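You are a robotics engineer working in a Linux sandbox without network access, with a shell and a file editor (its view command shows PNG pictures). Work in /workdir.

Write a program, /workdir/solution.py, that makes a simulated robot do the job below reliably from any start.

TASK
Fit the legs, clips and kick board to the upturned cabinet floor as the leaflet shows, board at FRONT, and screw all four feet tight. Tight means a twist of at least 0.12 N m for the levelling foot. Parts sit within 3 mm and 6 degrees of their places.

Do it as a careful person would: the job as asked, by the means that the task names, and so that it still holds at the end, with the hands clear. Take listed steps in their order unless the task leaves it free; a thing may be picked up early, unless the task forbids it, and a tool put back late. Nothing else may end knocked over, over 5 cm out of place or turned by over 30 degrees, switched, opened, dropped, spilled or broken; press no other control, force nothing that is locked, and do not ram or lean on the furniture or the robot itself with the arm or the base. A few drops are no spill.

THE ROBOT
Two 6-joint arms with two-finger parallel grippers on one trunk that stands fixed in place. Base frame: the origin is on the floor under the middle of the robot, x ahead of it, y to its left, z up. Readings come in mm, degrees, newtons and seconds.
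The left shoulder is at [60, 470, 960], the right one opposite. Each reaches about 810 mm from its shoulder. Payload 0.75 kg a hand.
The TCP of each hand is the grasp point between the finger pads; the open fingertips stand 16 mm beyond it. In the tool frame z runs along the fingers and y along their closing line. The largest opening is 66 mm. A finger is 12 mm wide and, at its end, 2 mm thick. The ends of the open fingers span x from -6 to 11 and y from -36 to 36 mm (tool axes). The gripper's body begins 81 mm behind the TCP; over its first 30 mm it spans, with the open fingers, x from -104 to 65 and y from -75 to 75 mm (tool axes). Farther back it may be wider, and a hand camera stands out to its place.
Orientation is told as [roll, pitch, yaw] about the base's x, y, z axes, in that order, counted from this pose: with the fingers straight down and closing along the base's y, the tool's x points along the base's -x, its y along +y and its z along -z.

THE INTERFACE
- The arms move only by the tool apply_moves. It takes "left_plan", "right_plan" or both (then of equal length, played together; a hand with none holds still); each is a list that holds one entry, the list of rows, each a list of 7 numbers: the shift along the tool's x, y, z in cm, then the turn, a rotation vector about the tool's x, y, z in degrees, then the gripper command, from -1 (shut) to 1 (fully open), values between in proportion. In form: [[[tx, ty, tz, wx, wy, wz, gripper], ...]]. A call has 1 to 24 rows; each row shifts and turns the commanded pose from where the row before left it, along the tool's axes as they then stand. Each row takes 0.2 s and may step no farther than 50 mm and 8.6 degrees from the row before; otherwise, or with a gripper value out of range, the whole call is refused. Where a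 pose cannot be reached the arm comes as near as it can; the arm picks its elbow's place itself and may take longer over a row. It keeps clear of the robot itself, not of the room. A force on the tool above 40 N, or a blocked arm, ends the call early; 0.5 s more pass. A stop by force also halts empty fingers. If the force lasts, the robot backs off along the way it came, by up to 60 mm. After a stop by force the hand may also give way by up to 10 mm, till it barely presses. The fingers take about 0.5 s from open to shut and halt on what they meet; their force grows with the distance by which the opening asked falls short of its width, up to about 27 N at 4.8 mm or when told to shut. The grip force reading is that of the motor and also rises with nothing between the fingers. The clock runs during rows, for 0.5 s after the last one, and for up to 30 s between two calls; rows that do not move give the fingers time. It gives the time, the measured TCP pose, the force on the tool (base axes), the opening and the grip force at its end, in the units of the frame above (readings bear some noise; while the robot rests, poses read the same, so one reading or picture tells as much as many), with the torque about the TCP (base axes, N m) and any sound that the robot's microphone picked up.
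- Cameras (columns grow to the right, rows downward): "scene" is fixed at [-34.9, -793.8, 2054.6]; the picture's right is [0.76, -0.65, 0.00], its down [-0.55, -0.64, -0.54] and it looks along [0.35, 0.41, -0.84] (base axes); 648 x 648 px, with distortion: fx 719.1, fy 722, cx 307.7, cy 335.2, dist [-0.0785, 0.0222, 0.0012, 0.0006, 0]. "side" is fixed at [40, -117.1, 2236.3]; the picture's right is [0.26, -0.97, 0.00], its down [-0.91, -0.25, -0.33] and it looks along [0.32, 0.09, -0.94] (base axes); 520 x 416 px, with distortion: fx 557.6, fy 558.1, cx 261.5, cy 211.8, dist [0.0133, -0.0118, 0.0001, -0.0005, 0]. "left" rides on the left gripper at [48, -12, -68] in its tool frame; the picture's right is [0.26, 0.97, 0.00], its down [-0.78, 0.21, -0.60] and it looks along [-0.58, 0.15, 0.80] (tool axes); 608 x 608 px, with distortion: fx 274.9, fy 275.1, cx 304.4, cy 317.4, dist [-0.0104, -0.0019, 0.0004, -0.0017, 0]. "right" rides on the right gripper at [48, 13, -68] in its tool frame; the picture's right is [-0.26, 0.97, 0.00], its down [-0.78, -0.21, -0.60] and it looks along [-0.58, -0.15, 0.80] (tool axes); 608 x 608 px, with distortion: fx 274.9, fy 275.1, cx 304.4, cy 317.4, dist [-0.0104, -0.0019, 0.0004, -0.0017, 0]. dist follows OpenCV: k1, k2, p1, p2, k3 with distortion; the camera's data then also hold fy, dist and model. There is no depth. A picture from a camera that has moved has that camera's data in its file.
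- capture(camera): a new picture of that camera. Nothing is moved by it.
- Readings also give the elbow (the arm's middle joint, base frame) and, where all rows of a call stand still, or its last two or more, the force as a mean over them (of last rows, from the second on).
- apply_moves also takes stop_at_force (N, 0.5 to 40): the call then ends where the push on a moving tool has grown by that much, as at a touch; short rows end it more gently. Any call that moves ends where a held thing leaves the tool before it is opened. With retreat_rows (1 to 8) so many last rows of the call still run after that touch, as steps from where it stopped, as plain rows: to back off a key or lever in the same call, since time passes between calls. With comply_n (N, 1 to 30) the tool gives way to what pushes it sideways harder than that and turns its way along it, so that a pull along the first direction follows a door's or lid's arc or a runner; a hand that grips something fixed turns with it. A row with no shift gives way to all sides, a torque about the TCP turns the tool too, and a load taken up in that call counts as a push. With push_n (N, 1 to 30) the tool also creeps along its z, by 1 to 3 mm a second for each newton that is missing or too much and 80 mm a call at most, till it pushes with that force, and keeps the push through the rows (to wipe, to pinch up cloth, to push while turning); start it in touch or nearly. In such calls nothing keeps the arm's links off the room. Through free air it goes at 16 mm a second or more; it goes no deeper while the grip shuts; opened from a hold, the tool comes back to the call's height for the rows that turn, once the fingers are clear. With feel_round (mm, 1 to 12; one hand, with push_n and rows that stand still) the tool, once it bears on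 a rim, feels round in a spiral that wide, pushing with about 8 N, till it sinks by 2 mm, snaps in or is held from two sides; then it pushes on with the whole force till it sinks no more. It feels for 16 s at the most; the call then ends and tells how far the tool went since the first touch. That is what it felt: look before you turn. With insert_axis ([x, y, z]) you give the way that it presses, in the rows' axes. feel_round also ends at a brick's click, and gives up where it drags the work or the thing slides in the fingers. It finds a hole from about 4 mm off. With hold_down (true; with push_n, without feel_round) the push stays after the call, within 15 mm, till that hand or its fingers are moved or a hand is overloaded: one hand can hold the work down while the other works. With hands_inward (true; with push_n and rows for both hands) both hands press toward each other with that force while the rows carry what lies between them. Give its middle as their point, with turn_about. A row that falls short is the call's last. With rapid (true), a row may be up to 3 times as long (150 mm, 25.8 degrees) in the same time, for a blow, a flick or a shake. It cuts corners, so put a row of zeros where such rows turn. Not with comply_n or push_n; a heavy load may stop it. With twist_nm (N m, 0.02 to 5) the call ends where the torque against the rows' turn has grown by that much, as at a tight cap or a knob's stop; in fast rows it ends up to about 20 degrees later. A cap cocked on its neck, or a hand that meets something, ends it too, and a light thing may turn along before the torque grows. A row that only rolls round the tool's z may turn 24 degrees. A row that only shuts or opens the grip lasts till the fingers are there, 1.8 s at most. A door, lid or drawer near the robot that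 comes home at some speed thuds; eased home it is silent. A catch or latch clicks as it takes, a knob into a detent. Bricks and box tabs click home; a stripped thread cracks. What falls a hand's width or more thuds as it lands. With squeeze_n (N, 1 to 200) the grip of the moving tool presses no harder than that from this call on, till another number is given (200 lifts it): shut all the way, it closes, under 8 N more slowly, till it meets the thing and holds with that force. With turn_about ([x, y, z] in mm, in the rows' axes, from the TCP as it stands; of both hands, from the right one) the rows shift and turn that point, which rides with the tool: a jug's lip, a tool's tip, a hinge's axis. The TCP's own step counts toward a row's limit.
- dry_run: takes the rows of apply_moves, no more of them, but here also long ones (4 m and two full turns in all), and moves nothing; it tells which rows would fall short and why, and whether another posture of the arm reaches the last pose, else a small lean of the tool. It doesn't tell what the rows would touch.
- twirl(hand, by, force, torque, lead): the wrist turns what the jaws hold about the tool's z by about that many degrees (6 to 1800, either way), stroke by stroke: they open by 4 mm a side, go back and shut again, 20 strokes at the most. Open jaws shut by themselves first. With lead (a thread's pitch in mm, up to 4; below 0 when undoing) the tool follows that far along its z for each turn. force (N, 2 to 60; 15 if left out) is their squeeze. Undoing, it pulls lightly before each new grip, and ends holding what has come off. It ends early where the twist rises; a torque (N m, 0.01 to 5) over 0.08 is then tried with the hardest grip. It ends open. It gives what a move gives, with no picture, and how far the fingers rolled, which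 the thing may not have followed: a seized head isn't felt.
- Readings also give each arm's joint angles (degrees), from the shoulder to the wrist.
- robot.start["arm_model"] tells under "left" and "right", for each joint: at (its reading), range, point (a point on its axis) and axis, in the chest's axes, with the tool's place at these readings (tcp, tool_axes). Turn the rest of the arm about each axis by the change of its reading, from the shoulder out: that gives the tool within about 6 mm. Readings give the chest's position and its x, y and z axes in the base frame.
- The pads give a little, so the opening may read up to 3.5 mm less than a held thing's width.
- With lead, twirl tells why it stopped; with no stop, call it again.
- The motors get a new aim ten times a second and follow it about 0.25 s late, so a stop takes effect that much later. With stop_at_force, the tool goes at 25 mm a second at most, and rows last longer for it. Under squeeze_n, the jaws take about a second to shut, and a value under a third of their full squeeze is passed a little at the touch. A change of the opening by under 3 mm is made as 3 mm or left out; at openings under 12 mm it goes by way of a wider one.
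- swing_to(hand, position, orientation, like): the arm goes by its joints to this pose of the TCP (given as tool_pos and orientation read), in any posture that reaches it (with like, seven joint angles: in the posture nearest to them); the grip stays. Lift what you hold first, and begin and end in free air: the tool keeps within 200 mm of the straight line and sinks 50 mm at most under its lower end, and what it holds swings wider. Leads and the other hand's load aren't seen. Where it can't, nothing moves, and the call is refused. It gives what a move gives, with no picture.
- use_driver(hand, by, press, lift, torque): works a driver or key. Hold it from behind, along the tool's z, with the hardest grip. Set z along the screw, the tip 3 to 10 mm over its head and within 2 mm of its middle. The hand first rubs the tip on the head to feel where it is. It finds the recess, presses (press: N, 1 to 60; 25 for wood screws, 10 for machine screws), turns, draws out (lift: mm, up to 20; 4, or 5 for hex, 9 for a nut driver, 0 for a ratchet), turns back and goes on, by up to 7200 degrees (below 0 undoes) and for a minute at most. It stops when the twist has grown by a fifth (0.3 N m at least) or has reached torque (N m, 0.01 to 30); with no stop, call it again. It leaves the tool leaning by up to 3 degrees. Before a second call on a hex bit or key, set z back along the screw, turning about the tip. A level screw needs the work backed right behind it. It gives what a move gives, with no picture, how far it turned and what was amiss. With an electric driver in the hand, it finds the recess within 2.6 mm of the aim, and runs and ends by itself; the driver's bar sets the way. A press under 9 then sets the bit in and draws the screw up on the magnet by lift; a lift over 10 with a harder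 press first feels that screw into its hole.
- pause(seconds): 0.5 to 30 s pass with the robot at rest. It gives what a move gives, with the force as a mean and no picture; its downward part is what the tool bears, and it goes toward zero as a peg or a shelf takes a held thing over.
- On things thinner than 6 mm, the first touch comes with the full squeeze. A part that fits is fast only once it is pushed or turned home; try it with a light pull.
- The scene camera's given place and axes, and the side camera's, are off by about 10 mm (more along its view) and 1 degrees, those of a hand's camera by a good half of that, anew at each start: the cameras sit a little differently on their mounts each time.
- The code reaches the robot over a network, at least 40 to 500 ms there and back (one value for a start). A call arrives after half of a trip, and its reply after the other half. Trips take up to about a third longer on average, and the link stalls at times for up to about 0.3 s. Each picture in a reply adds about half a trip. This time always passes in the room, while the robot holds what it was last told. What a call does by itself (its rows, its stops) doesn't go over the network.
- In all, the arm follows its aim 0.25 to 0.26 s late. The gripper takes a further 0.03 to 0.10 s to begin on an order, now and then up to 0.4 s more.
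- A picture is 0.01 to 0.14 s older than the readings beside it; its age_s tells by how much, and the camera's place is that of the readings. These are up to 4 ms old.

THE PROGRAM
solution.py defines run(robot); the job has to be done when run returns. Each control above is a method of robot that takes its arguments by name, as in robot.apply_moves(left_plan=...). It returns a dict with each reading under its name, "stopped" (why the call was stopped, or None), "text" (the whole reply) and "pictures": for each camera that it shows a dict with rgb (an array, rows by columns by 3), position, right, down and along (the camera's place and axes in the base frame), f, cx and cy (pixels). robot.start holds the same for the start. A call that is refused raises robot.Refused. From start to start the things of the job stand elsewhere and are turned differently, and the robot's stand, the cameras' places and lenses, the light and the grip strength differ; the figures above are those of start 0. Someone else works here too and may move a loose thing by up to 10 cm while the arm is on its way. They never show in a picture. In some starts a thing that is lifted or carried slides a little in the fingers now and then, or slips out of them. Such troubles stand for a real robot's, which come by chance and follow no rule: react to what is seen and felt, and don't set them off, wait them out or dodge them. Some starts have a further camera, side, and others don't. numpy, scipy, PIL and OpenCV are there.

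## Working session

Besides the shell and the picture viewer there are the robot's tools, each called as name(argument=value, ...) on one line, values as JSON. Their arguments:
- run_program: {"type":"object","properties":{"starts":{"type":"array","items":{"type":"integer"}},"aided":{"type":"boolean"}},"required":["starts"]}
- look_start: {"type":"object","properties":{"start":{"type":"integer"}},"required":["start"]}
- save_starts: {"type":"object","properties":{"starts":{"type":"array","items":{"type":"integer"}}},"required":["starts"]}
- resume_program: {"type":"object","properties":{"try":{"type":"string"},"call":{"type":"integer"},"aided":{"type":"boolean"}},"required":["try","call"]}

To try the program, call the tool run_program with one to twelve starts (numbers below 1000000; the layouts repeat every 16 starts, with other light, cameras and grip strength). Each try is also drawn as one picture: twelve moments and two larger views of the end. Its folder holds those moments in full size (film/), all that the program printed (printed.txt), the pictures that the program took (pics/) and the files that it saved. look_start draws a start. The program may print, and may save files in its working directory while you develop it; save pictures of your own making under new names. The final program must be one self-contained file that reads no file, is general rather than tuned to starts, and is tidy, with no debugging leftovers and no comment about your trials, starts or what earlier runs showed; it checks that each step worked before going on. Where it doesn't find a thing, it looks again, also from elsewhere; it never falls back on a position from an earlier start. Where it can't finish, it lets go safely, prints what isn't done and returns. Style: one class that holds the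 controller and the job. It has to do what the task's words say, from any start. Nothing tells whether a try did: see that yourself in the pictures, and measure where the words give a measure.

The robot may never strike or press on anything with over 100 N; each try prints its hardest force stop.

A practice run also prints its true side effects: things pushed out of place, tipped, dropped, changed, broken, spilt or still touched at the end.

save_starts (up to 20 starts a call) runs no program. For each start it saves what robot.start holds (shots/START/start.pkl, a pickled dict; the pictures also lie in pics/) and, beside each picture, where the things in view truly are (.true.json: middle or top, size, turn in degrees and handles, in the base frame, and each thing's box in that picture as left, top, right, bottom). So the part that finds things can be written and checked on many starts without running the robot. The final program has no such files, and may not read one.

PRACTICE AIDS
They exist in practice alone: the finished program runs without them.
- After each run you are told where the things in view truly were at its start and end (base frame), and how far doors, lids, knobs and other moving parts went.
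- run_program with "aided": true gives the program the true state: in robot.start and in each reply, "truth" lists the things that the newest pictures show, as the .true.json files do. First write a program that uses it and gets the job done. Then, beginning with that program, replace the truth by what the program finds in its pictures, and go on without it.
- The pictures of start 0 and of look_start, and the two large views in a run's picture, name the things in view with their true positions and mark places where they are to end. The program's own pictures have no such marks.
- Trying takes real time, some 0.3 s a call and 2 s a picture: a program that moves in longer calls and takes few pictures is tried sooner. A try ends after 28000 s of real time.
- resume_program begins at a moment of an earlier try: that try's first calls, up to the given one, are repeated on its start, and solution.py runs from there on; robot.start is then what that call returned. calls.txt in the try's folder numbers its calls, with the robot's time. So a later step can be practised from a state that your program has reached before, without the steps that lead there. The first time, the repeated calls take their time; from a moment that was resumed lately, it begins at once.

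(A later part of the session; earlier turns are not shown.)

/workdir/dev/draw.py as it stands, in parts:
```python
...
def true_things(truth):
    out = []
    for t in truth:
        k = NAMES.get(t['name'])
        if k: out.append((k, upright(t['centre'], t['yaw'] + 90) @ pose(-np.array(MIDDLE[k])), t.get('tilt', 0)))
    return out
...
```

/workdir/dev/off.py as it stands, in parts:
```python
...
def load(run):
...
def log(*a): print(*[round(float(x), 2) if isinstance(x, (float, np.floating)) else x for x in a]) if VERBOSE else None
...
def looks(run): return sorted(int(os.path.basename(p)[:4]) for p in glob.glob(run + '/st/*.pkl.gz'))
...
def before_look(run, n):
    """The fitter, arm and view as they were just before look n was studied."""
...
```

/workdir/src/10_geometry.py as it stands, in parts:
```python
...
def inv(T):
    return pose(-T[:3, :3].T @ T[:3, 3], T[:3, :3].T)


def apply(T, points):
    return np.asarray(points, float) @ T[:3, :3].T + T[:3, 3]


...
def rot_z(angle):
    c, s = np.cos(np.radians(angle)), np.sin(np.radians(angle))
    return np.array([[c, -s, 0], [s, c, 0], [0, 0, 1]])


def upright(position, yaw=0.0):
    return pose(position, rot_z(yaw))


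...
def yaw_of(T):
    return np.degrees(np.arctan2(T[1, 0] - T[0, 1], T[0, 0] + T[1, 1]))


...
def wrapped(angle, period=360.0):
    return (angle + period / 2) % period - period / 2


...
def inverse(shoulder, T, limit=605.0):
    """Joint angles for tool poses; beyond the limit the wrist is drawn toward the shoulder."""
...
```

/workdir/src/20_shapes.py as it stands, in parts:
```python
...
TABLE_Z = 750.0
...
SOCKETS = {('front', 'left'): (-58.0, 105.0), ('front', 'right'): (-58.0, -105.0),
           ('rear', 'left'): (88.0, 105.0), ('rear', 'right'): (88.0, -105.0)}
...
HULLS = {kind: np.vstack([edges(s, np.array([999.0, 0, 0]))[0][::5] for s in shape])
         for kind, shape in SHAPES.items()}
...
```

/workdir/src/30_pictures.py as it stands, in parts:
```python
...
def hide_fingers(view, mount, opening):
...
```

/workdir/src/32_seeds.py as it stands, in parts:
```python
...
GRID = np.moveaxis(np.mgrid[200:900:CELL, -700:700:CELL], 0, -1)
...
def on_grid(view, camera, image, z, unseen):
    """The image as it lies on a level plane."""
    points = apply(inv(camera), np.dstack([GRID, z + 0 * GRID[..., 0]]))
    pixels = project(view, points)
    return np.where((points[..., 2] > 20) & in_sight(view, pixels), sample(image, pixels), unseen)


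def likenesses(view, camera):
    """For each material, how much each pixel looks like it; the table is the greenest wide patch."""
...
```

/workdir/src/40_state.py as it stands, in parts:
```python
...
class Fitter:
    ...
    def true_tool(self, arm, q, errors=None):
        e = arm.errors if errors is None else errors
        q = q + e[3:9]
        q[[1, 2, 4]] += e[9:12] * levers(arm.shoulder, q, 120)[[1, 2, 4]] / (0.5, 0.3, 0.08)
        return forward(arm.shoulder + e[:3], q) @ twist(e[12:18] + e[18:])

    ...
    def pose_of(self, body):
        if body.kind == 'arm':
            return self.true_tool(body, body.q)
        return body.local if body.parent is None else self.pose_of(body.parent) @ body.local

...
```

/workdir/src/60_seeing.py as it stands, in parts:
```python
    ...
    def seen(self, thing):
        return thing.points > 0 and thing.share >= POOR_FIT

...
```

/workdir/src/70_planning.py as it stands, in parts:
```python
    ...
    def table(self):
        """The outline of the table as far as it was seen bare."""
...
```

```bash
cd /workdir && cat dev/off.py dev/wrap.py dev/rec.py && cat sum.sh why.sh offs.sh seg.sh par.sh && cat dev/t12.py dev/t7.py
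```

```text
"""Offline helpers: load the program and a recorded run."""
import glob, pickle, sys, time, os
import numpy as np, cv2
sys.path.insert(0, '/workdir')
from mont import mont, gam, plot
for f in sorted(glob.glob('/workdir/src/*.py')): pass
exec(compile(''.join(open(f).read() for f in sorted(glob.glob('/workdir/src/*.py'))), 'src', 'exec'))
exec(open('/workdir/dev/draw.py').read())
np.set_printoptions(precision=2, suppress=True, linewidth=200)

def load(run):
    L = pickle.load(open(run + '/log.pkl', 'rb'))
    files = {c: sorted(glob.glob(run + f'/pics/*_{c}.png'), key=lambda f: int(os.path.basename(f).split('_')[0])) for c in ('left', 'right')}
    for n, e in enumerate(L):
        for c, p in e.get('reply', {}).get('pictures', {}).items():
            if c in ('left', 'right'):
                p['file'] = files[c].pop(0); p['rgb'] = cv2.imread(p['file'])[..., ::-1].copy()
    return L

class Fake:
    class Refused(Exception): pass
    def __init__(s, L): s.L = L; s.start = L[0]['reply']; s.n = 0
    def __getattr__(s, name):
        def call(**k):
            s.n += 1; e = s.L[s.n]; assert e['name'] == name, (s.n, name, e['name'])
            if 'refused' in e: raise s.Refused(e['refused'])
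            return e['reply']
        return call

def views_of(f, L):
    out = {a.side: [] for a in f.arms}
    for n, e in enumerate(L):
        if e['name'] == 'capture':
            arm = f.arms[e['args']['camera'] == 'right']; f.robot.n = n - 1
            v = f.capture(arm); v.n = n; out[arm.side].append(v)
        elif 'reply' in e: f.reading = e['reply']
    return out

def start_truth(n):
    import json
    T = {}
    for p in glob.glob(f'/workdir/shots/{n % 16}/pics/*.true.json'):
        for t in json.load(open(p))['things']: T[(t['name'], tuple(t['centre']))] = t
    tt = true_things(T.values()); tt.sort(key=lambda t: ['panel', 'board', 'rest', 'leg', 'foot', 'clip'].index(t[0]))
    return tt

import gzip
def log(*a): print(*[round(float(x), 2) if isinstance(x, (float, np.floating)) else x for x in a]) if VERBOSE else None
VERBOSE = False
def looks(run): return sorted(int(os.path.basename(p)[:4]) for p in glob.glob(run + '/st/*.pkl.gz'))
_cache = {}
def before_look(run, n):
    """The fitter, arm and view as they were just before look n was studied."""
    if run not in _cache:
        L = pickle.load(open(run + '/log.pkl', 'rb')); first = 0
        m = [l for l in open(run + '/debug.txt') if 'resumed' in l]
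        if m: first = int(m[0][1:m[0].index(']')])
        files = {c: sorted(glob.glob(run + f'/pics/*_{c}.png'), key=lambda f: int(os.path.basename(f).split('_')[0])) for c in ('left', 'right')}
        pics = {}
        for k in range(len(L) - 1, 0, -1):
            for c, p in L[k].get('reply', {}).get('pictures', {}).items():
                if c in files: p['file'] = files[c].pop(); pics[k + first] = (p, L[k]['reply'].get('truth'))
        _cache[run] = pics
    p, truth = _cache[run][n]; p = dict(p, rgb=cv2.imread(p['file'])[..., ::-1].copy())
    d, side, read, opening, search = pickle.load(gzip.open(f'{run}/st/{n:04d}.pkl.gz'))
    f = Fitter.__new__(Fitter); f.disproved = []; f.__dict__.update(d); view = read_picture(p); view.read, view.opening, view.n, view.truth, view.search = read, opening, n, truth, search
    return f, f.arms[side == 'right'], view

# ---- development: logging, checkpoints, drawings
import gzip
LOG = open('debug.txt', 'w'); R = None
def log(*a):
    print(f'[{R.n}]' if R else '', *[round(float(x), 2) if isinstance(x, (float, np.floating)) else x for x in a], file=LOG, flush=True)
exec(open('/workdir/dev/draw.py').read())
def state_of(f): return {k: v for k, v in f.__dict__.items() if k != 'robot'}
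_study = Fitter.study; _capture = Fitter.capture
def capture(self, arm):
    v = _capture(self, arm); v.n = R.n; return v
def study(self, arm, view, search=()):
    os.makedirs('st', exist_ok=True)
    with gzip.open(f'st/{view.n:04d}.pkl.gz', 'wb', 1) as o: pickle.dump((state_of(self), arm.side, view.read, view.opening, list(search)), o)
    t0 = time.process_time(); _study(self, arm, view, search)
    log('  look', view.n, arm.side, f'{time.process_time() - t0:.1f}s', ' '.join(f'{t.kind[:2]}{i}{"H" if t is arm.held else ""}:{t.share:.2f}/{t.points}{"?" * t.doubt}' for i, t in enumerate(self.things) if t.points or t.doubt))
    if arm.held: log('       in hand', untwist(arm.held.local))
    cv2.imwrite(f'st/fit_{view.n:04d}_0.jpg', drawn(self, arm, view, 1.5, str(view.n))[:800], [1, 88])
Fitter.study = study; Fitter.capture = capture
def checkpoint(f, name):
    name = name.replace(' ', '_')
    pickle.dump((R.n, state_of(f)), open(f'cp_{R.n:04d}_{name}.pkl', 'wb')); log('CHECKPOINT', name, 'call', R.n, 'time', f.reading['time'])
    R.save()
def begin(robot):
    global R
    R = Recorder(robot)
    if robot.start['time'] > 0.5:
        f = Fitter.__new__(Fitter); R.n, d = pickle.load(open(open('/workdir/resume.txt').read().strip(), 'rb')); f.__dict__.update(d); f.robot = R
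        log('resumed', f.reading['time'], robot.start['time'])
    else:
        f = Fitter(R)
    return f
def run(robot):
    f = begin(robot)
    try:
        f.work()
    except Exception:
        log(traceback.format_exc()); print(traceback.format_exc()[-600:])
    finally:
        R.save()
        print('calls', R.n, 'time', f.reading['time'], 'undone', [s.name for s in f.steps if not s.done], 'failures', sum(s.failures for s in f.steps))


# ======================================================================== development only
import pickle, time, traceback, sys, os
np.set_printoptions(precision=2, suppress=True, linewidth=200)


class Recorder:
    """Passes calls on to the robot and keeps the replies (without pixels)."""
    def __init__(s, robot):
        s.r = robot; s.Refused = robot.Refused; s.start = robot.start; s.n = 0
        s.log = [dict(name='start', args={}, reply=s.strip(robot.start))]
        s.truth = robot.start.get('truth')
    def strip(s, r):
        r = dict(r); r['pictures'] = {c: {k: v for k, v in p.items() if k != 'rgb'} for c, p in r.get('pictures', {}).items()}
        return r
    def __getattr__(s, name):
        def call(**k):
            s.n += 1
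            try: r = getattr(s.r, name)(**k)
            except s.Refused as e:
                log('!! refused', name, e); s.log.append(dict(name=name, args=k, refused=str(e))); raise
            s.log.append(dict(name=name, args=k, reply=s.strip(r)))
            if r.get('truth'): s.truth = r['truth']
            if r.get('stopped'): log('!! stopped:', r['stopped'])
            for key in r:
                if 'reach' in key or 'sound' in key or 'heard' in key: log('!!', key, r[key])
            return r
        return call
    def save(s): pickle.dump(s.log, open('log.pkl', 'wb'))
#!/bin/bash
# sum.sh RUNDIR... : plans, drops and setbacks in short
for d in "$@"; do echo "== $d"; grep -E 'SETBACK|DROP|Traceback|Error|search|plan |CHECKPOINT [rf]|like inf|!!' $d/debug.txt | grep -v 'torque grew' | sed -E 's/ +/ /g; s/([0-9])\.[0-9]+/\1/g; s/ time [0-9]+//; s/ call [0-9]+//; s/CHECKPOINT/OK/' | cut -c1-${W:-120} | awk '{k=$0; sub(/^\[[0-9]+\] /,"",k); if(k==p){n++} else {if(n) printf " x%d", n+1; n=0; printf "\n%s", $0}; p=k} END{if(n) printf " x%d", n+1; print ""}'; done
#!/bin/bash
# why.sh RUNDIR... : setbacks, searches and stops
for d in "$@"; do echo "== $d $(tail -1 $d/printed.txt | cut -c1-100)"; grep -E 'SETBACK|!!|Traceback|Error|search' $d/debug.txt | cut -c1-140 | awk '{k=$0; sub(/^\[[0-9]+\] /,"",k); if(k==p){n++} else {if(n) print "   ...x" n+1; n=0; print}; p=k} END{if(n) print "   ...x" n+1}'; done
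#!/bin/bash
for d in "$@"; do echo "== $d"; grep -E "offset" $d/debug.txt | sed 's/   offset//' | cut -c1-100; done
#!/bin/bash
# seg.sh RUNDIR from to [exclude regex]
awk -F'[][]' -v a=$2 -v b=$3 '$2>=a && $2<=b' $1/debug.txt | grep -vE "${4:-settle|seed|again}" | cut -c1-${W:-160}
#!/bin/bash
export OMP_NUM_THREADS=1 OPENBLAS_NUM_THREADS=1
s=$1; shift; a=(); b=(); i=0; for x in "$@"; do if (( i++ % 2 )); then b+=($x); else a+=($x); fi; done
python3 $s "${a[@]}" > /tmp/a.txt 2>&1 & python3 $s "${b[@]}" > /tmp/b.txt 2>&1; wait; cat /tmp/a.txt /tmp/b.txt
exec(open('/workdir/dev/off.py').read())
VERB='v' in sys.argv; sys.argv=[a for a in sys.argv if a!='v']
def log(*a):
    if VERB: print(*[round(x,2) if isinstance(x,float) else x for x in a])
for n in map(int,sys.argv[1:]):
    L=load(f'runs/007_start{n}'); f=Fitter(Fake(L)); V=views_of(f,L); tt=start_truth(n); t0=time.time(); out=''; ims=[]
    for arm in f.arms:
        vs=V[arm.side]; shut=vs.pop(1)
        arm.mount,sh=calibrate_mount(vs+[read_picture(L[0]["reply"]["pictures"][arm.side])],arm.told_mount)
        for k,v in enumerate(vs):
            f.study(arm,v,[k for k in COUNTS if len(f.all_of(k))<COUNTS[k]]); out+=f'{len(f.things)} '
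            log('view',arm.side,k,' '.join(f'{t.kind[0]}:{t.share:.2f}/{t.points}' for t in f.things if t.points)); ims.append(drawn(f,arm,v,1,f'{n} {arm.side}{k}'))
    mont(ims,4,f'v/s{n}.png')
    D=f.pose_of(f.panel)@inv(tt[0][1]) if f.all_of('panel') else np.eye(4)
    for th in f.things:
        c=[untwist(inv(D@T)@f.pose_of(th)) for k,T,_ in tt if k==th.kind]
        if not c: continue
        e=min(c,key=lambda e:np.linalg.norm(e[:3])); per={'leg':90,'foot':0.001}.get(th.kind,360)
        out+=f' {th.kind[0]}{np.linalg.norm(e[:3]):.0f}/{wrapped(e[5],per):.0f}'+('?' if th.doubt else '')
    print(n,f'{time.time()-t0:.0f}s',out,untwist(D)[[0,1,5]],flush=True)
exec(open('/workdir/dev/off.py').read())
def log(*a): pass
L=load('runs/007_start1')
def desc(f,p,th):
    T=f.pose_of(th)@p.grip; S=None if p.spot is None else inv(f.pose_of(f.panel))@p.spot
    return f"{p.arm.side[0]}{'H' if p.grip[2,3]>65 and th.kind=='leg' else ''}{np.degrees(np.arccos(-T[2,2])):.0f}/{p.cost:.0f}"+('' if S is None else '>(%.0f,%.0f%s,%.0f)'%(*S[:2,3],'T' if S[2,3]<5 else '',yaw_of(S)))
def setup(n):
    f=Fitter(Fake(L))
    for k,T,_ in start_truth(n): f.new_thing(k,T,np.ones(6))
    ys=[t.local[1,3] for t in f.things]; x0=380 if n==14 else 330
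    f.bare[:]=(GRID[...,0]>x0)&(GRID[...,0]<760)&(GRID[...,1]>min(ys)-30)&(GRID[...,1]<max(ys)+50)
    return f
if __name__=='__main__':
  for n in map(int,sys.argv[1:]):
    f=setup(n); t0=time.time(); P=f.pose_of(f.panel); out=[]
    for step in f.steps:
        s=''; goal=P@step.place
        try:
            for _ in range(4):
                th,p=f.choose(step); s+=desc(f,p,th)+' '
                if p.spot is None: break
                th.local=p.spot
        except Setback: s+='NONE'; th=[t for t in f.all_of(step.kind) if not t.fitted][0]
        th.local=step.place; th.parent=f.panel; th.fitted=True
        if step.kind=='foot':
            p=f.plan_strokes(th); s+='S:NONE' if p.cost==np.inf else f'S:{p.arm.side[0]}{np.degrees(np.arccos(-p.grip[2,2])):.0f}x{p.span}/{p.cost:.0f}'; th.local=raised(step.place,-9.5)
        out.append(step.kind[0]+':'+s)
    print(n,P[:2,3],f'{time.time()-t0:.0f}s','|'.join(out),flush=True)
```

```bash
cd /workdir && cat > dev/tab2.py <<'EOF'
exec(open('/workdir/dev/off.py').read())
def edge(mask, f):
    f.bare = mask.astype(np.uint8); poly = f.table()
    return [min([x for x in range(200, 500, 2) if cv2.pointPolygonTest(poly, (x, y), False) > 0] or [0]) for y in (-300, -150, 0, 150, 300)], poly
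out = []
for run in sys.argv[1:]:
    ns = looks(run)
    cp = [c for c in sorted(glob.glob(run + '/cp_*')) if c.endswith('surveyed.pkl')][0]
    n0, d = pickle.load(open(cp, 'rb')); F = Fitter.__new__(Fitter); F.__dict__.update(d)
    cp = [c for c in sorted(glob.glob(run + '/cp_*')) if c.endswith('front_right_leg.pkl') and 'held' not in c][0]
    n1, d = pickle.load(open(cp, 'rb')); G = Fitter.__new__(Fitter); G.__dict__.update(d)
    yes = np.zeros((3,) + GRID.shape[:2]); seen = yes.copy()
    for k, n in enumerate(ns):
        if n > n1: break
        d, side, read, opening, search = pickle.load(gzip.open(f'{run}/st/{n:04d}.pkl.gz'))
        if not search: continue
        f, arm, view = before_look(run, n)
        hide_fingers(view, arm.mount, view.opening)
        d = pickle.load(gzip.open(f'{run}/st/{ns[k+1]:04d}.pkl.gz'))[0]; g = Fitter.__new__(Fitter); g.__dict__.update(d)
        cams = [h.true_tool(h.arms[side == 'right'], inverse(arm.shoulder, view.read)) @ arm.mount for h in (g, F, G)]
        like = likenesses(view, cams[0])['table']
        for i, cam in enumerate(cams):
            if i == 1 and n > n0: continue
            m = on_grid(view, cam, like, TABLE_Z, -1)
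            yes[i] += m > 0.7; seen[i] += m >= 0
    print(run[-2:], 'was', edge(G.bare.copy(), G)[0], 'vote', edge(yes[0] > 0.5 * seen[0], G)[0], 'reproj', edge(yes[1] > 0, G)[0], 'reproj+vote', edge(yes[1] > 0.5 * seen[1], G)[0], 'late+vote', edge(yes[2] > 0.5 * seen[2], G)[0], flush=True)
    im = np.dstack([(yes[0] / np.maximum(seen[0], 1)) * 200] * 3).astype(np.uint8); im[seen[0] == 0] = (80, 0, 0)
    px = lambda P: np.round(np.c_[(P[:, 1] + 700) / 3, (P[:, 0] - 200) / 3]).astype(np.int32)
    cv2.polylines(im, [px(edge(yes[0] > 0.5 * seen[0], G)[1][:, 0])], True, (0, 255, 0))
    for t in F.things:
        cv2.polylines(im, [px(cv2.convexHull(apply(F.pose_of(t), HULLS[t.kind])[:, :2].astype(np.float32))[:, 0])], True, (0, 128, 255))
    cv2.putText(im, run[-2:], (3, 15), 0, 0.5, (255, 255, 255)); cv2.imwrite(f'v/tab{run[-2:]}.png', im)
EOF
time ./par.sh dev/tab2.py runs/023_start{54,55,56,57,58,59,60,61,62,63,64,65}
python3 - <<'EOF'
import cv2, numpy as np
ims=[cv2.imread(f'/workdir/v/tab{n}.png') for n in range(54,66)]
cv2.imwrite('/workdir/v/a.png', np.vstack([np.hstack(ims[i:i+3]) for i in range(0,12,3)]))
EOF
```

```text
54 was [330, 328, 328, 330, 334] vote [330, 326, 324, 322, 322] reproj [332, 330, 328, 328, 328] reproj+vote [332, 334, 354, 0, 0] late+vote [332, 330, 330, 334, 0]
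56 was [332, 310, 312, 318, 324] vote [342, 342, 344, 346, 350] reproj [342, 342, 344, 344, 348] reproj+vote [342, 342, 344, 346, 348] late+vote [340, 340, 344, 346, 350]
58 was [330, 330, 330, 332, 334] vote [332, 330, 330, 332, 332] reproj [334, 334, 334, 334, 336] reproj+vote [334, 334, 334, 334, 336] late+vote [334, 334, 334, 336, 0]
60 was [322, 322, 322, 322, 344] vote [324, 326, 356, 0, 0] reproj [328, 326, 324, 324, 346] reproj+vote [328, 328, 356, 0, 0] late+vote [330, 330, 356, 0, 0]
62 was [380, 364, 352, 354, 358] vote [380, 366, 352, 364, 378] reproj [380, 364, 352, 358, 364] reproj+vote [0, 438, 352, 358, 364] late+vote [380, 364, 352, 364, 378]
64 was [330, 330, 330, 330, 334] vote [338, 330, 330, 330, 330] reproj [332, 330, 330, 330, 330] reproj+vote [332, 330, 330, 330, 330] late+vote [336, 330, 330, 330, 330]
55 was [324, 322, 324, 328, 336] vote [340, 328, 338, 0, 0] reproj [332, 330, 330, 330, 330] reproj+vote [334, 334, 340, 0, 0] late+vote [348, 334, 340, 0, 0]
57 was [324, 324, 324, 324, 326] vote [326, 324, 322, 320, 318] reproj [326, 326, 326, 324, 324] reproj+vote [328, 328, 328, 328, 328] late+vote [326, 326, 326, 324, 324]
59 was [320, 306, 316, 326, 336] vote [328, 330, 334, 336, 0] reproj [336, 336, 336, 338, 358] reproj+vote [336, 336, 338, 338, 374] late+vote [336, 336, 338, 338, 0]
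61 was [326, 322, 320, 318, 324] vote [330, 324, 322, 320, 318] reproj [328, 326, 322, 320, 318] reproj+vote [328, 326, 324, 322, 322] late+vote [332, 328, 324, 322, 322]
63 was [332, 328, 326, 322, 318] vote [338, 336, 342, 422, 0] reproj [336, 332, 328, 326, 324] reproj+vote [336, 334, 340, 426, 0] late+vote [338, 336, 340, 422, 0]
65 was [0, 312, 310, 314, 318] vote [0, 334, 334, 334, 340] reproj [0, 334, 334, 334, 334] reproj+vote [0, 334, 334, 334, 334] late+vote [0, 334, 334, 334, 334]
real	0m31.267s
user	0m53.016s
sys	0m6.365s
```

View /workdir/v/a.png

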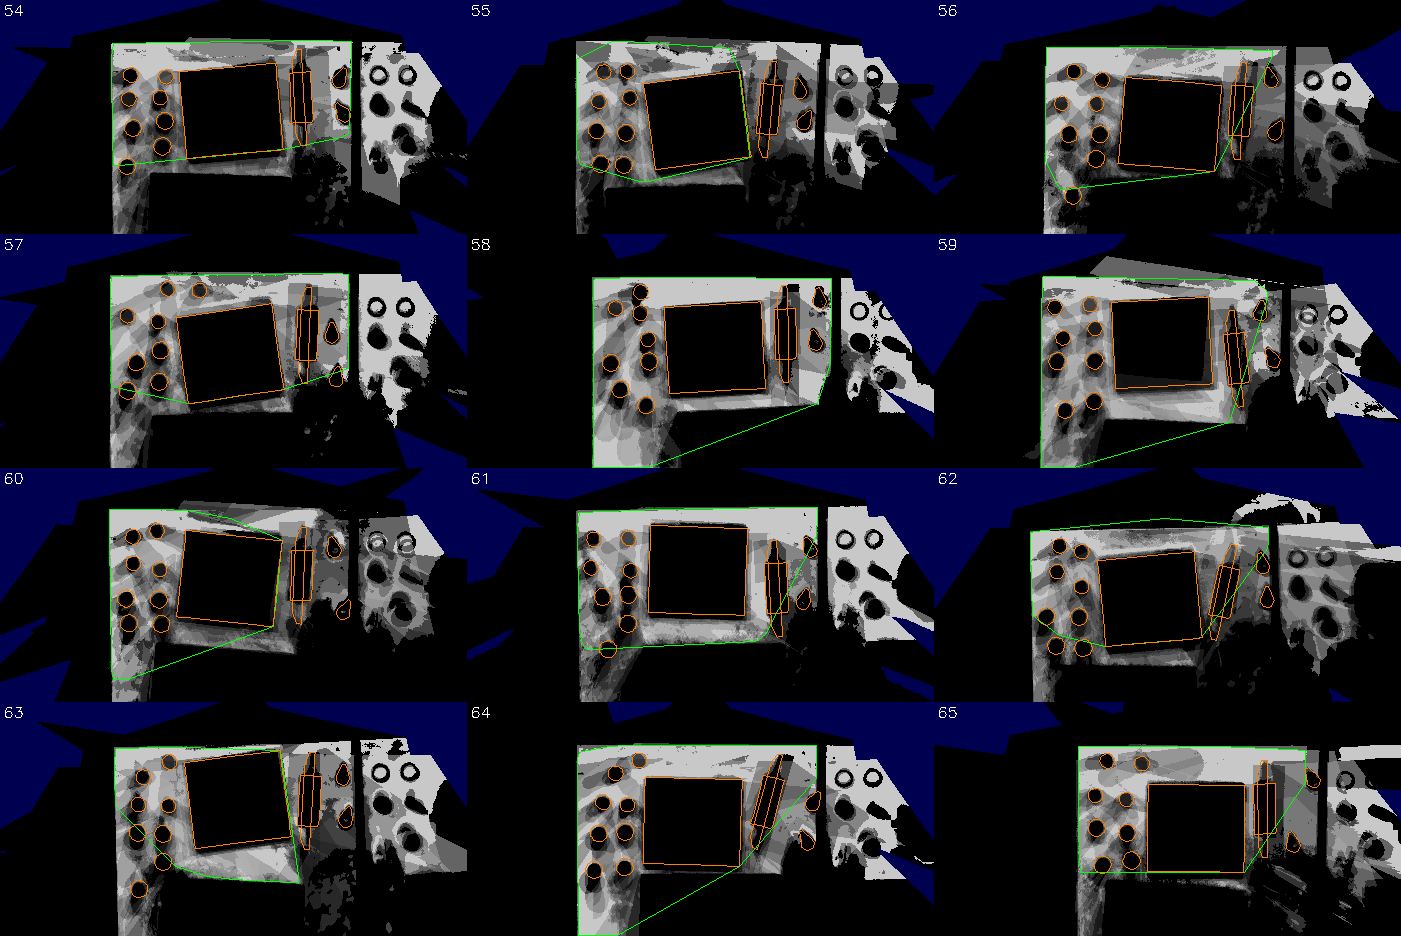

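```bash
cd /workdir && ./offs.sh runs/023_start{54,55,57,58,60,61,62,63,64,65} | grep -E "==|clip|board" | sed -E 's/ +/ /g; s/front //'; cat tr.py
```

```text
== runs/023_start54
[187] right clip [ 0.3 -0.15 0.93 0.6 -0.69 0.1 ] 0.81 112
[215] left clip [-0.53 0.36 1.13 -0.48 -0.44 3.51] 0.84 108
[257] right clip [-0.44 -0.06 0.09 -0.03 -0.16 2.47] 0.98 59
[257] left clip [-0.42 0.36 0.13 -0.14 0.3 2.79] 0.97 62
[257] board [-0.84 -1.38 0.61 0.1 0.22 0.06] 0.85 144
[646] right clip [-0.56 -0.24 -0. 0.02 -0.1 1.66] 0.98 62
[646] left clip [0. 0.14 0.09 0.05 0.5 1.93] 0.93 57
[646] board [-0.21 -1.46 0.12 -0.01 0.11 -0.21] 0.91 131
== runs/023_start55
[210] right clip [ 0.39 -0.72 0.89 0.16 -1.01 -0.69] 0.87 99
[251] left clip [ 0.33 -0.11 1.04 -0.24 -0.93 0.1 ] 0.86 96
[305] right clip [ 0.4 -0.67 0.06 0.1 -0.05 0.19] 0.97 60
[305] left clip [ 0.32 -0.12 0.04 0.02 -0.33 0.78] 0.96 56
[305] board [ 1.14 -1.97 0.59 0.06 0.14 -0.09] 0.88 239
[328] right clip [ 0.14 -0.81 -0.02 -0.07 -0.1 -0.89] 0.95 0
[328] left clip [ 0.15 -0.18 0.24 -0.25 0.45 -0.92] 0.92 73
[328] board [ 0.61 -0.21 0.93 -0.22 0.07 0.05] 0.73 216
[849] right clip [ 0.23 -0.46 0.1 -0.26 -0.25 -1. ] 0.97 61
[849] left clip [ 0.31 0.21 0.21 -0.05 -0.13 -7.4 ] 0.73 62
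[849] board [ 1.35 0.48 0.18 -0.02 0.07 -0.01] 0.93 218
[873] right clip [ 0.15 -0.21 0.07 -0.32 0.01 -0.62] 0.87 92
[889] left clip [-0.77 0.35 0.53 -0.02 -0.57 0.87] 0.86 96
[927] right clip [-0.45 -0.44 -0.06 -0.1 -0.04 2.48] 0.95 62
[927] left clip [-0.69 0.34 0.01 0.2 -0.1 -3.31] 0.72 71
[927] board [ 0.41 -3.79 0.26 -0.06 0.04 0.04] 0.88 243
[946] right clip [-0.63 -0.59 -0.05 -0.14 -0.03 2.62] 1.0 63
[946] left clip [-0.66 0.34 0.08 0.16 0.48 2.93] 0.86 59
[946] board [ 0.48 -2.87 0.32 -0.06 0.01 -0.05] 0.82 233
[967] right clip [-0.55 -0.63 -0.01 -0.11 0.02 2.46] 1.0 59
[967] left clip [-0.41 0.4 0.11 0.19 0.49 2.9 ] 0.88 59
[967] board [ 1.4 -1.71 0.3 -0.06 0.09 -0.03] 0.84 234
[973] right clip [-0.46 -0.63 0. -0.15 -0.01 2.71] 1.0 59
[973] left clip [-0.38 0.41 0.11 0.13 0.57 2.99] 0.93 56
[973] board [ 1.6 -1.69 0.07 -0.07 -0.05 -0.06] 0.86 227
== runs/023_start57
[167] right clip [-0.09 -0.33 1.07 0.61 -0.81 -0.01] 0.84 111
[201] left clip [-0.39 0.29 1.33 -0.73 -1.42 -0.21] 0.92 106
[267] right clip [-0.61 -0.3 0.11 0.09 -0.16 -2.71] 1.0 64
[267] left clip [-0.56 0.11 0.15 -0.13 0.14 -1.99] 0.97 63
[267] board [-1.14 1.66 0.71 -0.01 0.25 -0.18] 0.83 251
[696] right clip [-0.96 -0.85 0.03 0.41 -0.15 -2.65] 1.0 65
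[696] left clip [ 0.11 0.32 0.23 0.06 0.37 -1.82] 0.9 60
[696] board [-0.2 1.31 0.37 0. 0.12 -0.42] 0.89 250
== runs/023_start58
[184] right clip [ 0.86 -0.34 0.56 -0.62 -0.77 0. ] 0.89 97
[219] left clip [ 0.03 -0.42 0.88 -0.47 -1.15 -0.72] 0.87 115
[256] right clip [-0.56 -0.7 0.06 0.01 -0.11 -1.69] 0.97 74
[256] left clip [-0.3 -0.09 0.15 -0.47 0.15 -0.73] 0.94 71
[256] board [-1.07 0.4 0.56 -0.04 -0.01 -0.07] 0.95 173
[765] right clip [ 0.08 -0.32 -0. 0.34 0.31 -0.84] 0.98 66
[765] left clip [ 0.17 0.12 0.06 -0.15 0.2 -0.19] 0.98 58
[765] board [ 2.01 0.32 0.16 -0.03 -0.18 -0.13] 0.99 166
== runs/023_start60
[195] right clip [ 0.35 -0.44 0.87 -0.86 0.4 -0.93] 0.97 92
[226] left clip [ 0.57 0.73 0.71 -0.15 -0.95 0.52] 0.83 98
[275] right clip [-0.25 -0.41 0.08 0.01 0.01 -1.02] 0.97 70
[275] left clip [-0.09 0.45 0.12 -0.19 0.24 -0.36] 0.9 70
[275] board [-1.08 0.1 0.41 0.04 0.1 0.01] 0.98 148
[723] right clip [-0.02 -0.4 -0.02 0.3 0.12 -1.09] 1.0 65
[723] left clip [ 0.01 0.05 0.02 -0.14 0.35 -0.38] 0.93 68
[723] board [ 1.07 0.33 -0.11 0.11 -0.12 0.16] 0.98 149
== runs/023_start61
[192] right clip [-0.11 0.14 0.51 0.18 0.6 -0.29] 0.87 104
[229] left clip [-0.67 -0.26 0.95 -0.07 -1.44 -5.67] 0.89 110
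[246] left clip [-0.02 -0.26 1.14 -0.8 -0.93 -0.52] 0.85 115
[287] right clip [-0.18 -0.13 0.07 0.09 0.17 -0.42] 0.99 70
[287] left clip [-0.1 -0.18 0.16 -0.31 -0.27 0.19] 0.96 67
[287] board [ 0.5 0.12 0.17 0.02 -0.4 -0.07] 0.95 162
[737] right clip [-0.34 -0.66 -0.05 0.35 -0. -0.09] 0.97 68
[737] left clip [-0.09 -0.2 0.14 -0.08 -0.14 1.23] 0.98 60
[737] board [-0.24 0.69 0.68 0.01 0.01 -0.15] 0.82 163
== runs/023_start62
[214] right clip [ 0.62 0.07 0.77 0.76 -1.72 6.89] 0.87 108
[229] right clip [-1. -0.46 0.96 0.3 0.04 0.18] 0.86 117
[264] left clip [ 0.23 -0.3 0.25 -0.3 -0.6 0.41] 0.91 81
[319] right clip [ 0.24 -0.64 0.02 0.37 0.07 -0.12] 0.95 64
[319] left clip [-0.08 -0.11 0.14 0.05 0.07 0.94] 0.95 63
[319] board [ 0.23 -1.68 0.29 0.07 0.13 0.33] 0.75 251
[829] right clip [ 0.21 -0.42 0.09 0.42 -0.6 1.83] 0.95 21
[829] left clip [ 0.56 -0.04 0.15 -0.01 -0. 2.48] 0.98 64
[829] board [ 2.04 -1.73 0.05 0.08 -0.16 0.04] 0.76 114
[847] right clip [ 0.19 -0.41 0.03 0.24 -0.2 1.82] 1.0 20
[847] left clip [ 0.6 -0.14 0.05 0.08 0.12 2.42] 0.98 63
[847] board [ 1.71 -2.25 0.22 -0.02 -0.04 -0.02] 0.75 113
[869] right clip [-0.13 -0.38 -0.07 0.12 -0.12 0.6 ] 0.95 65
[869] left clip [ 0.29 0.07 0.03 0.13 -0. 1.31] 0.95 62
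[869] board [ 0.25 0.18 0.28 -0.01 0.11 -0.04] 0.88 158
[875] right clip [-0.21 -0.38 -0.06 0.2 0.05 0.97] 0.97 65
[875] left clip [0.19 0.1 0.06 0.09 0.03 1.2 ] 0.93 58
[875] board [ 0.21 0.09 0.18 0.01 0.14 -0.08] 0.85 252
== runs/023_start63
[206] right clip [-0.49 -0.27 0.99 0.18 -0.93 -0.46] 0.82 110
[239] left clip [ 0.35 0.05 0.88 -0.89 -1.07 0.37] 0.85 110
[298] right clip [-0.39 -0.5 0.13 -0.31 -0.06 1.49] 0.97 62
[298] left clip [ 0.24 -0.01 0.08 -0.06 0.02 2.32] 0.97 66
[298] board [-0.45 -2.48 0.43 0.03 0.34 0.08] 0.78 255
[318] right clip [-0.43 -0.56 0.18 -0.24 0.13 1.61] 0.95 64
[318] left clip [-0.01 -0.03 0.05 -0.22 0.36 2.02] 0.94 68
[318] board [-0.66 -1.07 0.43 -0. 0.25 -0. ] 0.81 256
[721] right clip [-0.31 -1.05 0.07 -0.07 0.18 1.35] 0.97 65
[721] left clip [-0.1 0.02 0.15 -0.09 0.3 3.44] 0.94 63
[721] board [-0.28 -1.2 0.34 0.06 0.16 -0.06] 0.78 257
== runs/023_start64
[187] right clip [ 0.54 -0.07 0.94 0.9 -0.93 -0.33] 0.87 109
[220] left clip [ 0.49 -0.06 0.29 -0.12 -1.23 -0.12] 0.77 104
[274] right clip [ 0.56 -0.1 0.02 0.36 0.08 -0.37] 1.0 71
[274] left clip [ 0.43 -0.05 0.12 -0.15 0.17 -0.11] 0.97 66
[274] board [1.48 0.36 0.49 0.02 0.05 0.13] 0.93 163
[783] right clip [ 0.45 -0.44 0.05 0.69 0.32 -0.59] 0.96 25
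[783] left clip [ 0.41 0.13 0.03 0.03 0.1 -0.21] 0.95 73
[783] board [ 1.62 -0.15 0.37 -0.09 0.03 0.22] 0.95 153
== runs/023_start65
[192] right clip [-0.89 -0.04 0.67 -0.99 -0.48 -0.45] 0.96 103
[229] left clip [ 0.11 -0.1 0.62 -0.22 -0.09 0.39] 0.89 114
[267] right clip [-0.91 -0.15 0.08 -0.05 -0.04 0.48] 0.96 72
[267] left clip [-0.29 0.06 0.04 -0.38 -0.11 0.05] 0.99 68
[267] board [-1.29 -0.13 0.46 -0.03 0.9 -0.19] 0.86 157
[849] right clip [ 0.11 -0.21 -0.01 0.52 0.34 0.07] 0.99 70
[849] left clip [-0.47 0.34 -0.05 0.03 -0.28 1.58] 0.94 65
[849] board [ 0.59 -0.09 0.12 0.01 0.04 0.2 ] 0.95 156
"""tr.py RUN kinds call.. : true poses in the panel frame at these captures"""
exec(open('/workdir/dev/off.py').read())
L=pickle.load(open(sys.argv[1]+'/log.pkl','rb')); kinds=sys.argv[2].split(',')
off=int(os.environ.get('OFF',0)); P=None; want=set(map(int,sys.argv[3:]))
for n,e in enumerate(L):
    t=e.get('reply',{}).get('truth')
    if not t or (e['name']!='capture' and n): continue
    tt=true_things(t)
    for k,T,_ in tt:
        if k=='panel': P=T
    if n+off in want or not want:
        print(n+off,'panel',P[:2,3],round(yaw_of(P)),' '.join(f"{k}{(inv(P)@T)[:3,3].round(1).tolist()}/{wrapped(yaw_of(inv(P)@T)):.0f}/t{tl:.0f}" for k,T,tl in tt if k in kinds and abs((inv(P)@T)[1,3])<260))
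```

```bash
cd /workdir && cat dev/draw.py | head -40; ls runs/023_start54 | head -30; ls runs | tr '\n' ' '
```

```text
NAMES = {'cabinet floor panel': 'panel', 'cabinet leg': 'leg', 'kick board clip': 'clip', 'oak kick board': 'board', 'levelling foot': 'foot', 'board rest': 'rest'}
MIDDLE = dict(panel=(0, 0, 19), leg=(0, 0, 43), clip=(-11.75, 0, 7), board=(7.75, 0, 46), foot=(0, 0, 18), rest=(0, 0, 13))
def true_things(truth):
    out = []
    for t in truth:
        k = NAMES.get(t['name'])
        if k: out.append((k, upright(t['centre'], t['yaw'] + 90) @ pose(-np.array(MIDDLE[k])), t.get('tilt', 0)))
    return out
def drawn(f, arm, view, scale=2, text=''):
    im = (255 * (view.image[..., ::-1] / 255.) ** 0.7).astype(np.uint8)
    im = cv2.resize(im, None, fx=scale, fy=scale, interpolation=cv2.INTER_CUBIC)
    scene = f.scene(arm) + [('table', inv(f.camera(arm)) @ pose((0, 0, TABLE_Z)))]
    P = lambda p: tuple(np.round(((p + 0.5) * scale - 0.5) * 8).astype(int).tolist())
    for i in range(len(f.things)):
        o = contour(view, scene, i)
        if len(o.points) < 3: continue
        r = edge_rows(view, scene[i][1], o, 2); px = project(view, r.points)
        for p, ok in zip(px, r.fits):
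            cv2.circle(im, P(p), 6, (0, 255, 0) if ok else (0, 0, 255), -1, cv2.LINE_AA, 3)
    cv2.putText(im, text, (5, 22), 0, 0.7, (0, 255, 255), 2)
    return im
calls.txt
cp_0024_surveyed.pkl
cp_0056_held_rear_left_leg.pkl
cp_0066_rear_left_leg.pkl
cp_0079_held_rear_right_leg.pkl
cp_0089_rear_right_leg.pkl
cp_0100_held_front_left_leg.pkl
cp_0113_front_left_leg.pkl
cp_0124_held_front_right_leg.pkl
cp_0135_front_right_leg.pkl
cp_0168_held_front_right_clip.pkl
cp_0187_front_right_clip.pkl
cp_0197_held_front_left_clip.pkl
cp_0215_front_left_clip.pkl
cp_0226_held_front_board.pkl
cp_0257_front_board.pkl
cp_0287_held_rear_left_foot.pkl
cp_0302_rear_left_foot.pkl
cp_0374_tight_rear_left_foot.pkl
cp_0386_held_rear_right_foot.pkl
cp_0398_rear_right_foot.pkl
cp_0483_tight_rear_right_foot.pkl
cp_0492_held_front_left_foot.pkl
cp_0505_front_left_foot.pkl
cp_0564_tight_front_left_foot.pkl
cp_0574_held_front_right_foot.pkl
cp_0585_front_right_foot.pkl
cp_0641_tight_front_right_foot.pkl
debug.txt
film
002_start0 003_start0 004_start0 005_start0 006_start0 006_start10 006_start12 006_start4 007_start1 007_start11 007_start13 007_start14 007_start15 007_start2 007_start3 007_start5 007_start6 007_start7 007_start8 007_start9 008_start0 009_start0 010_start0 011_start0 012_start0 013_start0 014_start0 015_start0 015_start1 015_start2 015_start3 016_start20 016_start21 017_start20 017_start3 018_start22 018_start23 018_start24 018_start25 018_start26 018_start27 018_start28 018_start29 018_start30 018_start31 018_start32 018_start33 019_start34 019_start35 019_start36 019_start37 019_start38 019_start39 019_start40 019_start41 020_start42 020_start43 020_start44 020_start45 020_start46 020_start47 020_start48 020_start49 020_start50 020_start51 020_start52 020_start53 021_start53 022_start53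 023_start54 023_start55 023_start56 023_start57 023_start58 023_start59 023_start60 023_start61 023_start62 023_start63 023_start64 023_start65 
```

```bash
cd /workdir && cat > dev/endoff.py <<'EOF'
"""True end offsets of board and clips against the frame that legs and feet give, beside the measured ones."""
exec(open('/workdir/dev/off.py').read())
for run in sys.argv[1:]:
    L = pickle.load(open(run + '/log.pkl', 'rb'))
    caps = [e['reply']['truth'] for e in L if e['name'] == 'capture' and e['reply'].get('truth')][-2:]
    T = {}
    for c in caps:
        for t in c: T[t['name'], tuple(np.round(np.array(t['centre'][:2]) / 30))] = t
    tt = true_things(T.values())
    P = [T for k, T, _ in tt if k == 'panel']
    if not P: continue
    P = P[0]; A, B = [(0, 0)], [P[:2, 3]]
    for k, T, _ in tt:
        if k in ('leg', 'foot'):
            l = (inv(P) @ T)[:2, 3]; s = min(SOCKETS.values(), key=lambda s: np.linalg.norm(l - s))
            if np.linalg.norm(l - s) < 6: A.append(s); B.append(T[:2, 3])
    A, B = np.array(A, float), np.array(B); a, b = A - A.mean(0), B - B.mean(0)
    ang = np.degrees(np.arctan2((a[:, 0] * b[:, 1] - a[:, 1] * b[:, 0]).sum(), (a * b).sum()))
    P = upright((*(B.mean(0) - rot_z(ang)[:2, :2] @ A.mean(0)), 750), ang)
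    s = ''
    for k, T, tilt in sorted(tt, key=lambda t: t[0]):
        l = inv(P) @ T
        if k == 'board': s += f' board {l[0,3]+111.75:+.1f} {l[1,3]:+.1f} t{tilt:.0f}'
        if k == 'clip': s += f' clip {wrapped(yaw_of(l)):+.1f}'
    m = [l for l in open(run + '/debug.txt') if 'offset front board' in l]
    print(run[5:], len(A), s, '| seen', m[-1].split('board')[1].split()[:4] if m else '')
EOF
python3 dev/endoff.py runs/020_start* runs/023_start*
```

```text
020_start42 9  board -0.5 -0.9 t0 clip +0.5 clip +0.5 | seen ['[', '0.79', '-0.45', '0.25']
020_start43 9  board -1.4 -0.0 t0 clip -0.4 clip +0.6 | seen ['[-0.24', '0.09', '-0.13', '0.04']
020_start44 9  board +0.3 -1.5 t0 clip +1.9 clip +0.9 | seen ['[', '0.79', '-1.27', '0.1']
020_start45 9  board -1.7 -0.6 t0 clip +1.9 clip +1.9 | seen ['[-1.05', '-1.27', '0.08', '0.11']
020_start46 9  board -0.2 -0.9 t0 clip -0.2 clip -0.2 | seen ['[', '0.73', '-1.62', '0.06']
020_start47 9  board +1.3 +0.0 t0 clip +1.2 clip -0.8 | seen ['[1.7', '0.07', '0.27', '0.16']
020_start48 9  board -0.0 -0.9 t0 clip +2.1 clip +1.1 | seen ['[', '1.07', '-1.15', '0.16']
020_start49 2  board +52.5 +206.2 t0 clip +27.6 clip +12.6 | seen 
020_start50 8  board -0.0 -0.6 t0 clip +2.1 clip +2.1 | seen ['[-0.49', '-0.77', '0.58', '0.18']
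020_start51 9  board +1.4 -0.5 t0 clip +0.6 clip -0.4 | seen ['[', '1.34', '-0.27', '0.08']
020_start52 9  board -0.0 +0.9 t0 clip +0.9 clip -0.1 | seen ['[', '0.51', '0.6', '0.2']
020_start53 9  board -0.6 +0.5 t0 clip -0.7 clip -0.7 | seen ['[-0.36', '0.29', '0.11', '0.04']
023_start54 9  board -1.1 -1.5 t0 clip +2.4 clip +2.4 | seen ['[-0.21', '-1.46', '0.12', '-0.01']
023_start55 9  board +1.2 -1.2 t0 clip +2.8 clip +2.8 | seen ['[', '1.6', '-1.69', '0.07']
023_start56 7  board -73.3 +0.6 t0 clip +0.2 clip +112.2 | seen ['[', '0.93', '-0.32', '0.1']
023_start57 9  board -0.4 +1.7 t0 clip -1.4 clip -2.4 | seen ['[-0.2', '1.31', '0.37', '0.']
023_start58 9  board +1.4 +0.1 t0 clip -0.3 clip -0.3 | seen ['[', '2.01', '0.32', '0.16']
023_start59 5  board +170.1 +221.1 t0 clip +0.5 clip +167.5 | seen 
023_start60 9  board +0.6 +0.3 t0 clip -0.4 clip -1.4 | seen ['[', '1.07', '0.33', '-0.11']
023_start61 9  board -1.1 +0.3 t0 clip +0.7 clip +0.7 | seen ['[-0.24', '0.69', '0.68', '0.01']
023_start62 9  board -0.1 -0.2 t0 clip +1.0 clip +1.0 | seen ['[', '0.21', '0.09', '0.18']
023_start63 9  board -0.6 -0.7 t0 clip +3.3 clip +1.3 | seen ['[-0.28', '-1.2', '0.34', '0.06']
023_start64 9  board +1.1 +0.3 t0 clip +0.0 clip +0.0 | seen ['[', '1.62', '-0.15', '0.37']
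023_start65 9  board -0.0 -0.4 t0 clip +0.6 clip +0.6 | seen ['[', '0.59', '-0.09', '0.12']
```

```bash
cd /workdir && W=150 ./seg.sh runs/023_start55 905 967 'seed|again|look' ; echo; W=150 ./seg.sh runs/023_start63 270 318 'seed|again|look'
```

```text
[905]        in hand [  22.2     0.5    75.2   119.68 -119.59  -14.53]
[905]    like 1.91
[905] CHECKPOINT held_front_board call 905 time 2300.2
[907]        in hand [  22.12    0.41   75.24  119.74 -119.64  -14.52]
[909]        in hand [  22.44    0.38   75.21  119.7  -119.47  -14.77]
[909]    settle [ 1.07 -0.84  0.42] [0. 0. 0. 0. 0. 0.]
[910]    pressed [ 0.79 -4.74  0.35] [-3.6, -2.6, 0.4]
[912]        in hand [  22.55    0.24   75.2   119.73 -119.44  -14.95]
[912]    settle [1.45 1.19 0.39] [0. 0. 0. 0. 0. 0.]
[913]    settle [ 0.8  -1.1   0.22] [0. 0. 0. 0. 0. 0.]
[914]    settle [ 2.14 -0.56  0.27] [-0.11  0.38  0.55  0.04 -0.01 -0.1 ]
[915]    settle [ 1.38 -1.6   0.35] [-0.1  -0.69  0.83 -0.03  0.01  0.01]
[916]    settle [2.21 4.6  0.32] [ 0.19 -0.06  1.63  0.11  0.01 -0.1 ]
[917]    settle [0.37 1.44 0.04] [ 0.69 -1.04  0.13 -0.02  0.08 -0.03]
[918]    pressed [ 2.16 -2.51  0.18] [7.3, 6.3, 6.7]
[919]    pressed [ 1.61 -0.52  0.2 ] [7.8, 6.8, 12.2]
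[922] inspect right 8.82
[924] inspect left 7.49
[927]    offset front right clip [-0.45 -0.44 -0.06 -0.1  -0.04  2.48] 0.95 62
[927]    offset front left clip [-0.69  0.34  0.01  0.2  -0.1  -3.31] 0.72 71
[927]    offset front board [ 0.41 -3.79  0.26 -0.06  0.04  0.04] 0.88 243
[927] SETBACK the front board does not sit right
[929] plan front board [449.13 -29.66 768.43] right 3.88 tilt 15.0 z 78.78 None
[932]    approach [-0.24  0.02  0.01  0.03 -0.04  0.01] 22.88
[932]    settle [ 1.41 -1.63  0.54] [0. 0. 0. 0. 0. 0.]
[935]    settle [1.03 5.22 0.31] [0. 0. 0. 0. 0. 0.]
[936]    settle [ 0.72 -0.05  0.1 ] [0. 0. 0. 0. 0. 0.]
[937]    width 15.6 33.0
[937] CHECKPOINT held_front_board call 937 time 2374.3
[938]    pressed [2.88 0.27 0.25] [-16.1, -18.1, 6.1]
[941] inspect right 8.94
[943] inspect left 7.84
[946]    offset front right clip [-0.63 -0.59 -0.05 -0.14 -0.03  2.62] 1.0 63
[946]    offset front left clip [-0.66  0.34  0.08  0.16  0.48  2.93] 0.86 59
[946]    offset front board [ 0.48 -2.87  0.32 -0.06  0.01 -0.05] 0.82 233
[946] SETBACK the front board does not sit right
[948] plan front board [448.99 -28.82 768.49] right 3.87 tilt 15.0 z 78.78 None
[951]    approach [-0.21  0.05  0.02  0.03 -0.04 -0.01] 23.25
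[951]    settle [ 0.14 -2.42  0.56] [0. 0. 0. 0. 0. 0.]
[954]    settle [1.27 4.93 0.2 ] [0. 0. 0. 0. 0. 0.]
[955]    settle [2.4  0.22 0.35] [0. 0. 0. 0. 0. 0.]
[956]    settle [ 1.55 -0.45  0.13] [ 0.53  1.07 -0.11  0.11 -0.04 -0.13]
[957]    settle [ 0.83 -1.19  0.3 ] [ 0.92  1.75  0.11  0.17 -0.05 -0.09]
[958]    width 15.6 33.4
[958] CHECKPOINT held_front_board call 958 time 2424.3
[959]    pressed [2.52 0.5  0.27] [-17.3, -20.2, 4.2]
[962] inspect right 8.08
[964] inspect left 7.99
[967]    offset front right clip [-0.55 -0.63 -0.01 -0.11  0.02  2.46] 1.0 59
[967]    offset front left clip [-0.41  0.4   0.11  0.19  0.49  2.9 ] 0.88 59
[967]    offset front board [ 1.4  -1.71  0.3  -0.06  0.09 -0.03] 0.84 234
[967] CHECKPOINT front_board call 967 time 2447.1
[967] inspect right 9.82

[270]    settle [1.22 0.35 0.26] [ 0.52  1.18  3.    0.27 -0.28  0.05]
[271]    settle [ 1.22 -2.24  0.1 ] [ 0.15  1.66  2.82  0.37 -0.3   0.13]
[272]    width 15.7 24.3
[274]        in hand [  22.73   -0.04   72.2   119.43 -119.34  -15.57]
[274]    like 0.9
[274] CHECKPOINT held_front_board call 274 time 648.8
[277]        in hand [  22.71   -0.16   72.75  119.6  -119.48  -15.48]
[279]        in hand [  22.82    0.08   72.87  119.56 -119.3   -15.31]
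[279]    settle [ 2.24 -1.47  0.34] [0. 0. 0. 0. 0. 0.]
[280]    settle [ 1.74 -3.04  0.09] [0. 0. 0. 0. 0. 0.]
[281]    settle [ 0.98 -1.75  0.23] [-0.87 -0.    1.5   0.04  0.02  0.  ]
[282]    pressed [ 1.3  -4.19  0.53] [2.8, 4.3, 2.2]
[284]        in hand [  22.86    0.09   72.87  119.57 -119.25  -15.33]
[284]    settle [ 2.17 -0.1   0.55] [-0.87 -0.    1.5   0.04  0.02  0.  ]
[285]    settle [0.96 0.15 0.3 ] [-0.87 -0.    1.5   0.04  0.02  0.  ]
[286]    settle [ 0.71 -0.35  0.13] [-0.79  0.47  1.43  0.15  0.06 -0.09]
[287]    settle [ 0.46 -2.67  0.23] [-1.01  0.75  1.6   0.21  0.05 -0.1 ]
[288]    settle [0.59 1.15 0.06] [-1.24  0.77  2.94  0.28 -0.01 -0.16]
[289]    pressed [ 0.41 -2.8   0.39] [-2.7, -3.6, 1.7]
[290]    pressed [ 1.41 -0.92  0.16] [15.7, 18.8, -1.9]
[293] inspect right 8.69
[295] inspect left 7.37
[298]    offset front right clip [-0.39 -0.5   0.13 -0.31 -0.06  1.49] 0.97 62
[298]    offset front left clip [ 0.24 -0.01  0.08 -0.06  0.02  2.32] 0.97 66
[298]    offset front board [-0.45 -2.48  0.43  0.03  0.34  0.08] 0.78 255
[298] SETBACK the front board does not sit right
[300] plan front board [379.63  -6.3  768.41] left 1.18 tilt 15.0 z 78.78 None
[302]    approach [ 0.07 -0.02 -0.03 -0.   -0.06  0.03] 40.0
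[302]    settle [2.58 2.42 0.13] [0. 0. 0. 0. 0. 0.]
[303]    settle [ 1.55 -0.95  0.12] [0. 0. 0. 0. 0. 0.]
[306]    settle [0.92 3.76 0.17] [0. 0. 0. 0. 0. 0.]
[307]    settle [ 0.55 -1.39  0.39] [0. 0. 0. 0. 0. 0.]
[308]    width 15.7 24.2
[308] CHECKPOINT held_front_board call 308 time 724.3
[309]    pressed [0.86 0.36 0.2 ] [14.3, -20.5, -0.3]
[312] inspect right 9.55
[315] inspect left 7.45
[318]    offset front right clip [-0.43 -0.56  0.18 -0.24  0.13  1.61] 0.95 64
[318]    offset front left clip [-0.01 -0.03  0.05 -0.22  0.36  2.02] 0.94 68
[318]    offset front board [-0.66 -1.07  0.43 -0.    0.25 -0.  ] 0.81 256
[318] CHECKPOINT front_board call 318 time 752.7
[318] plan rear left foot [ 589.7  -288.18  750.  ] right 10.02 tilt 20.0 z 36.9 [-5. -0. 18.  0.  0.  0.]
```

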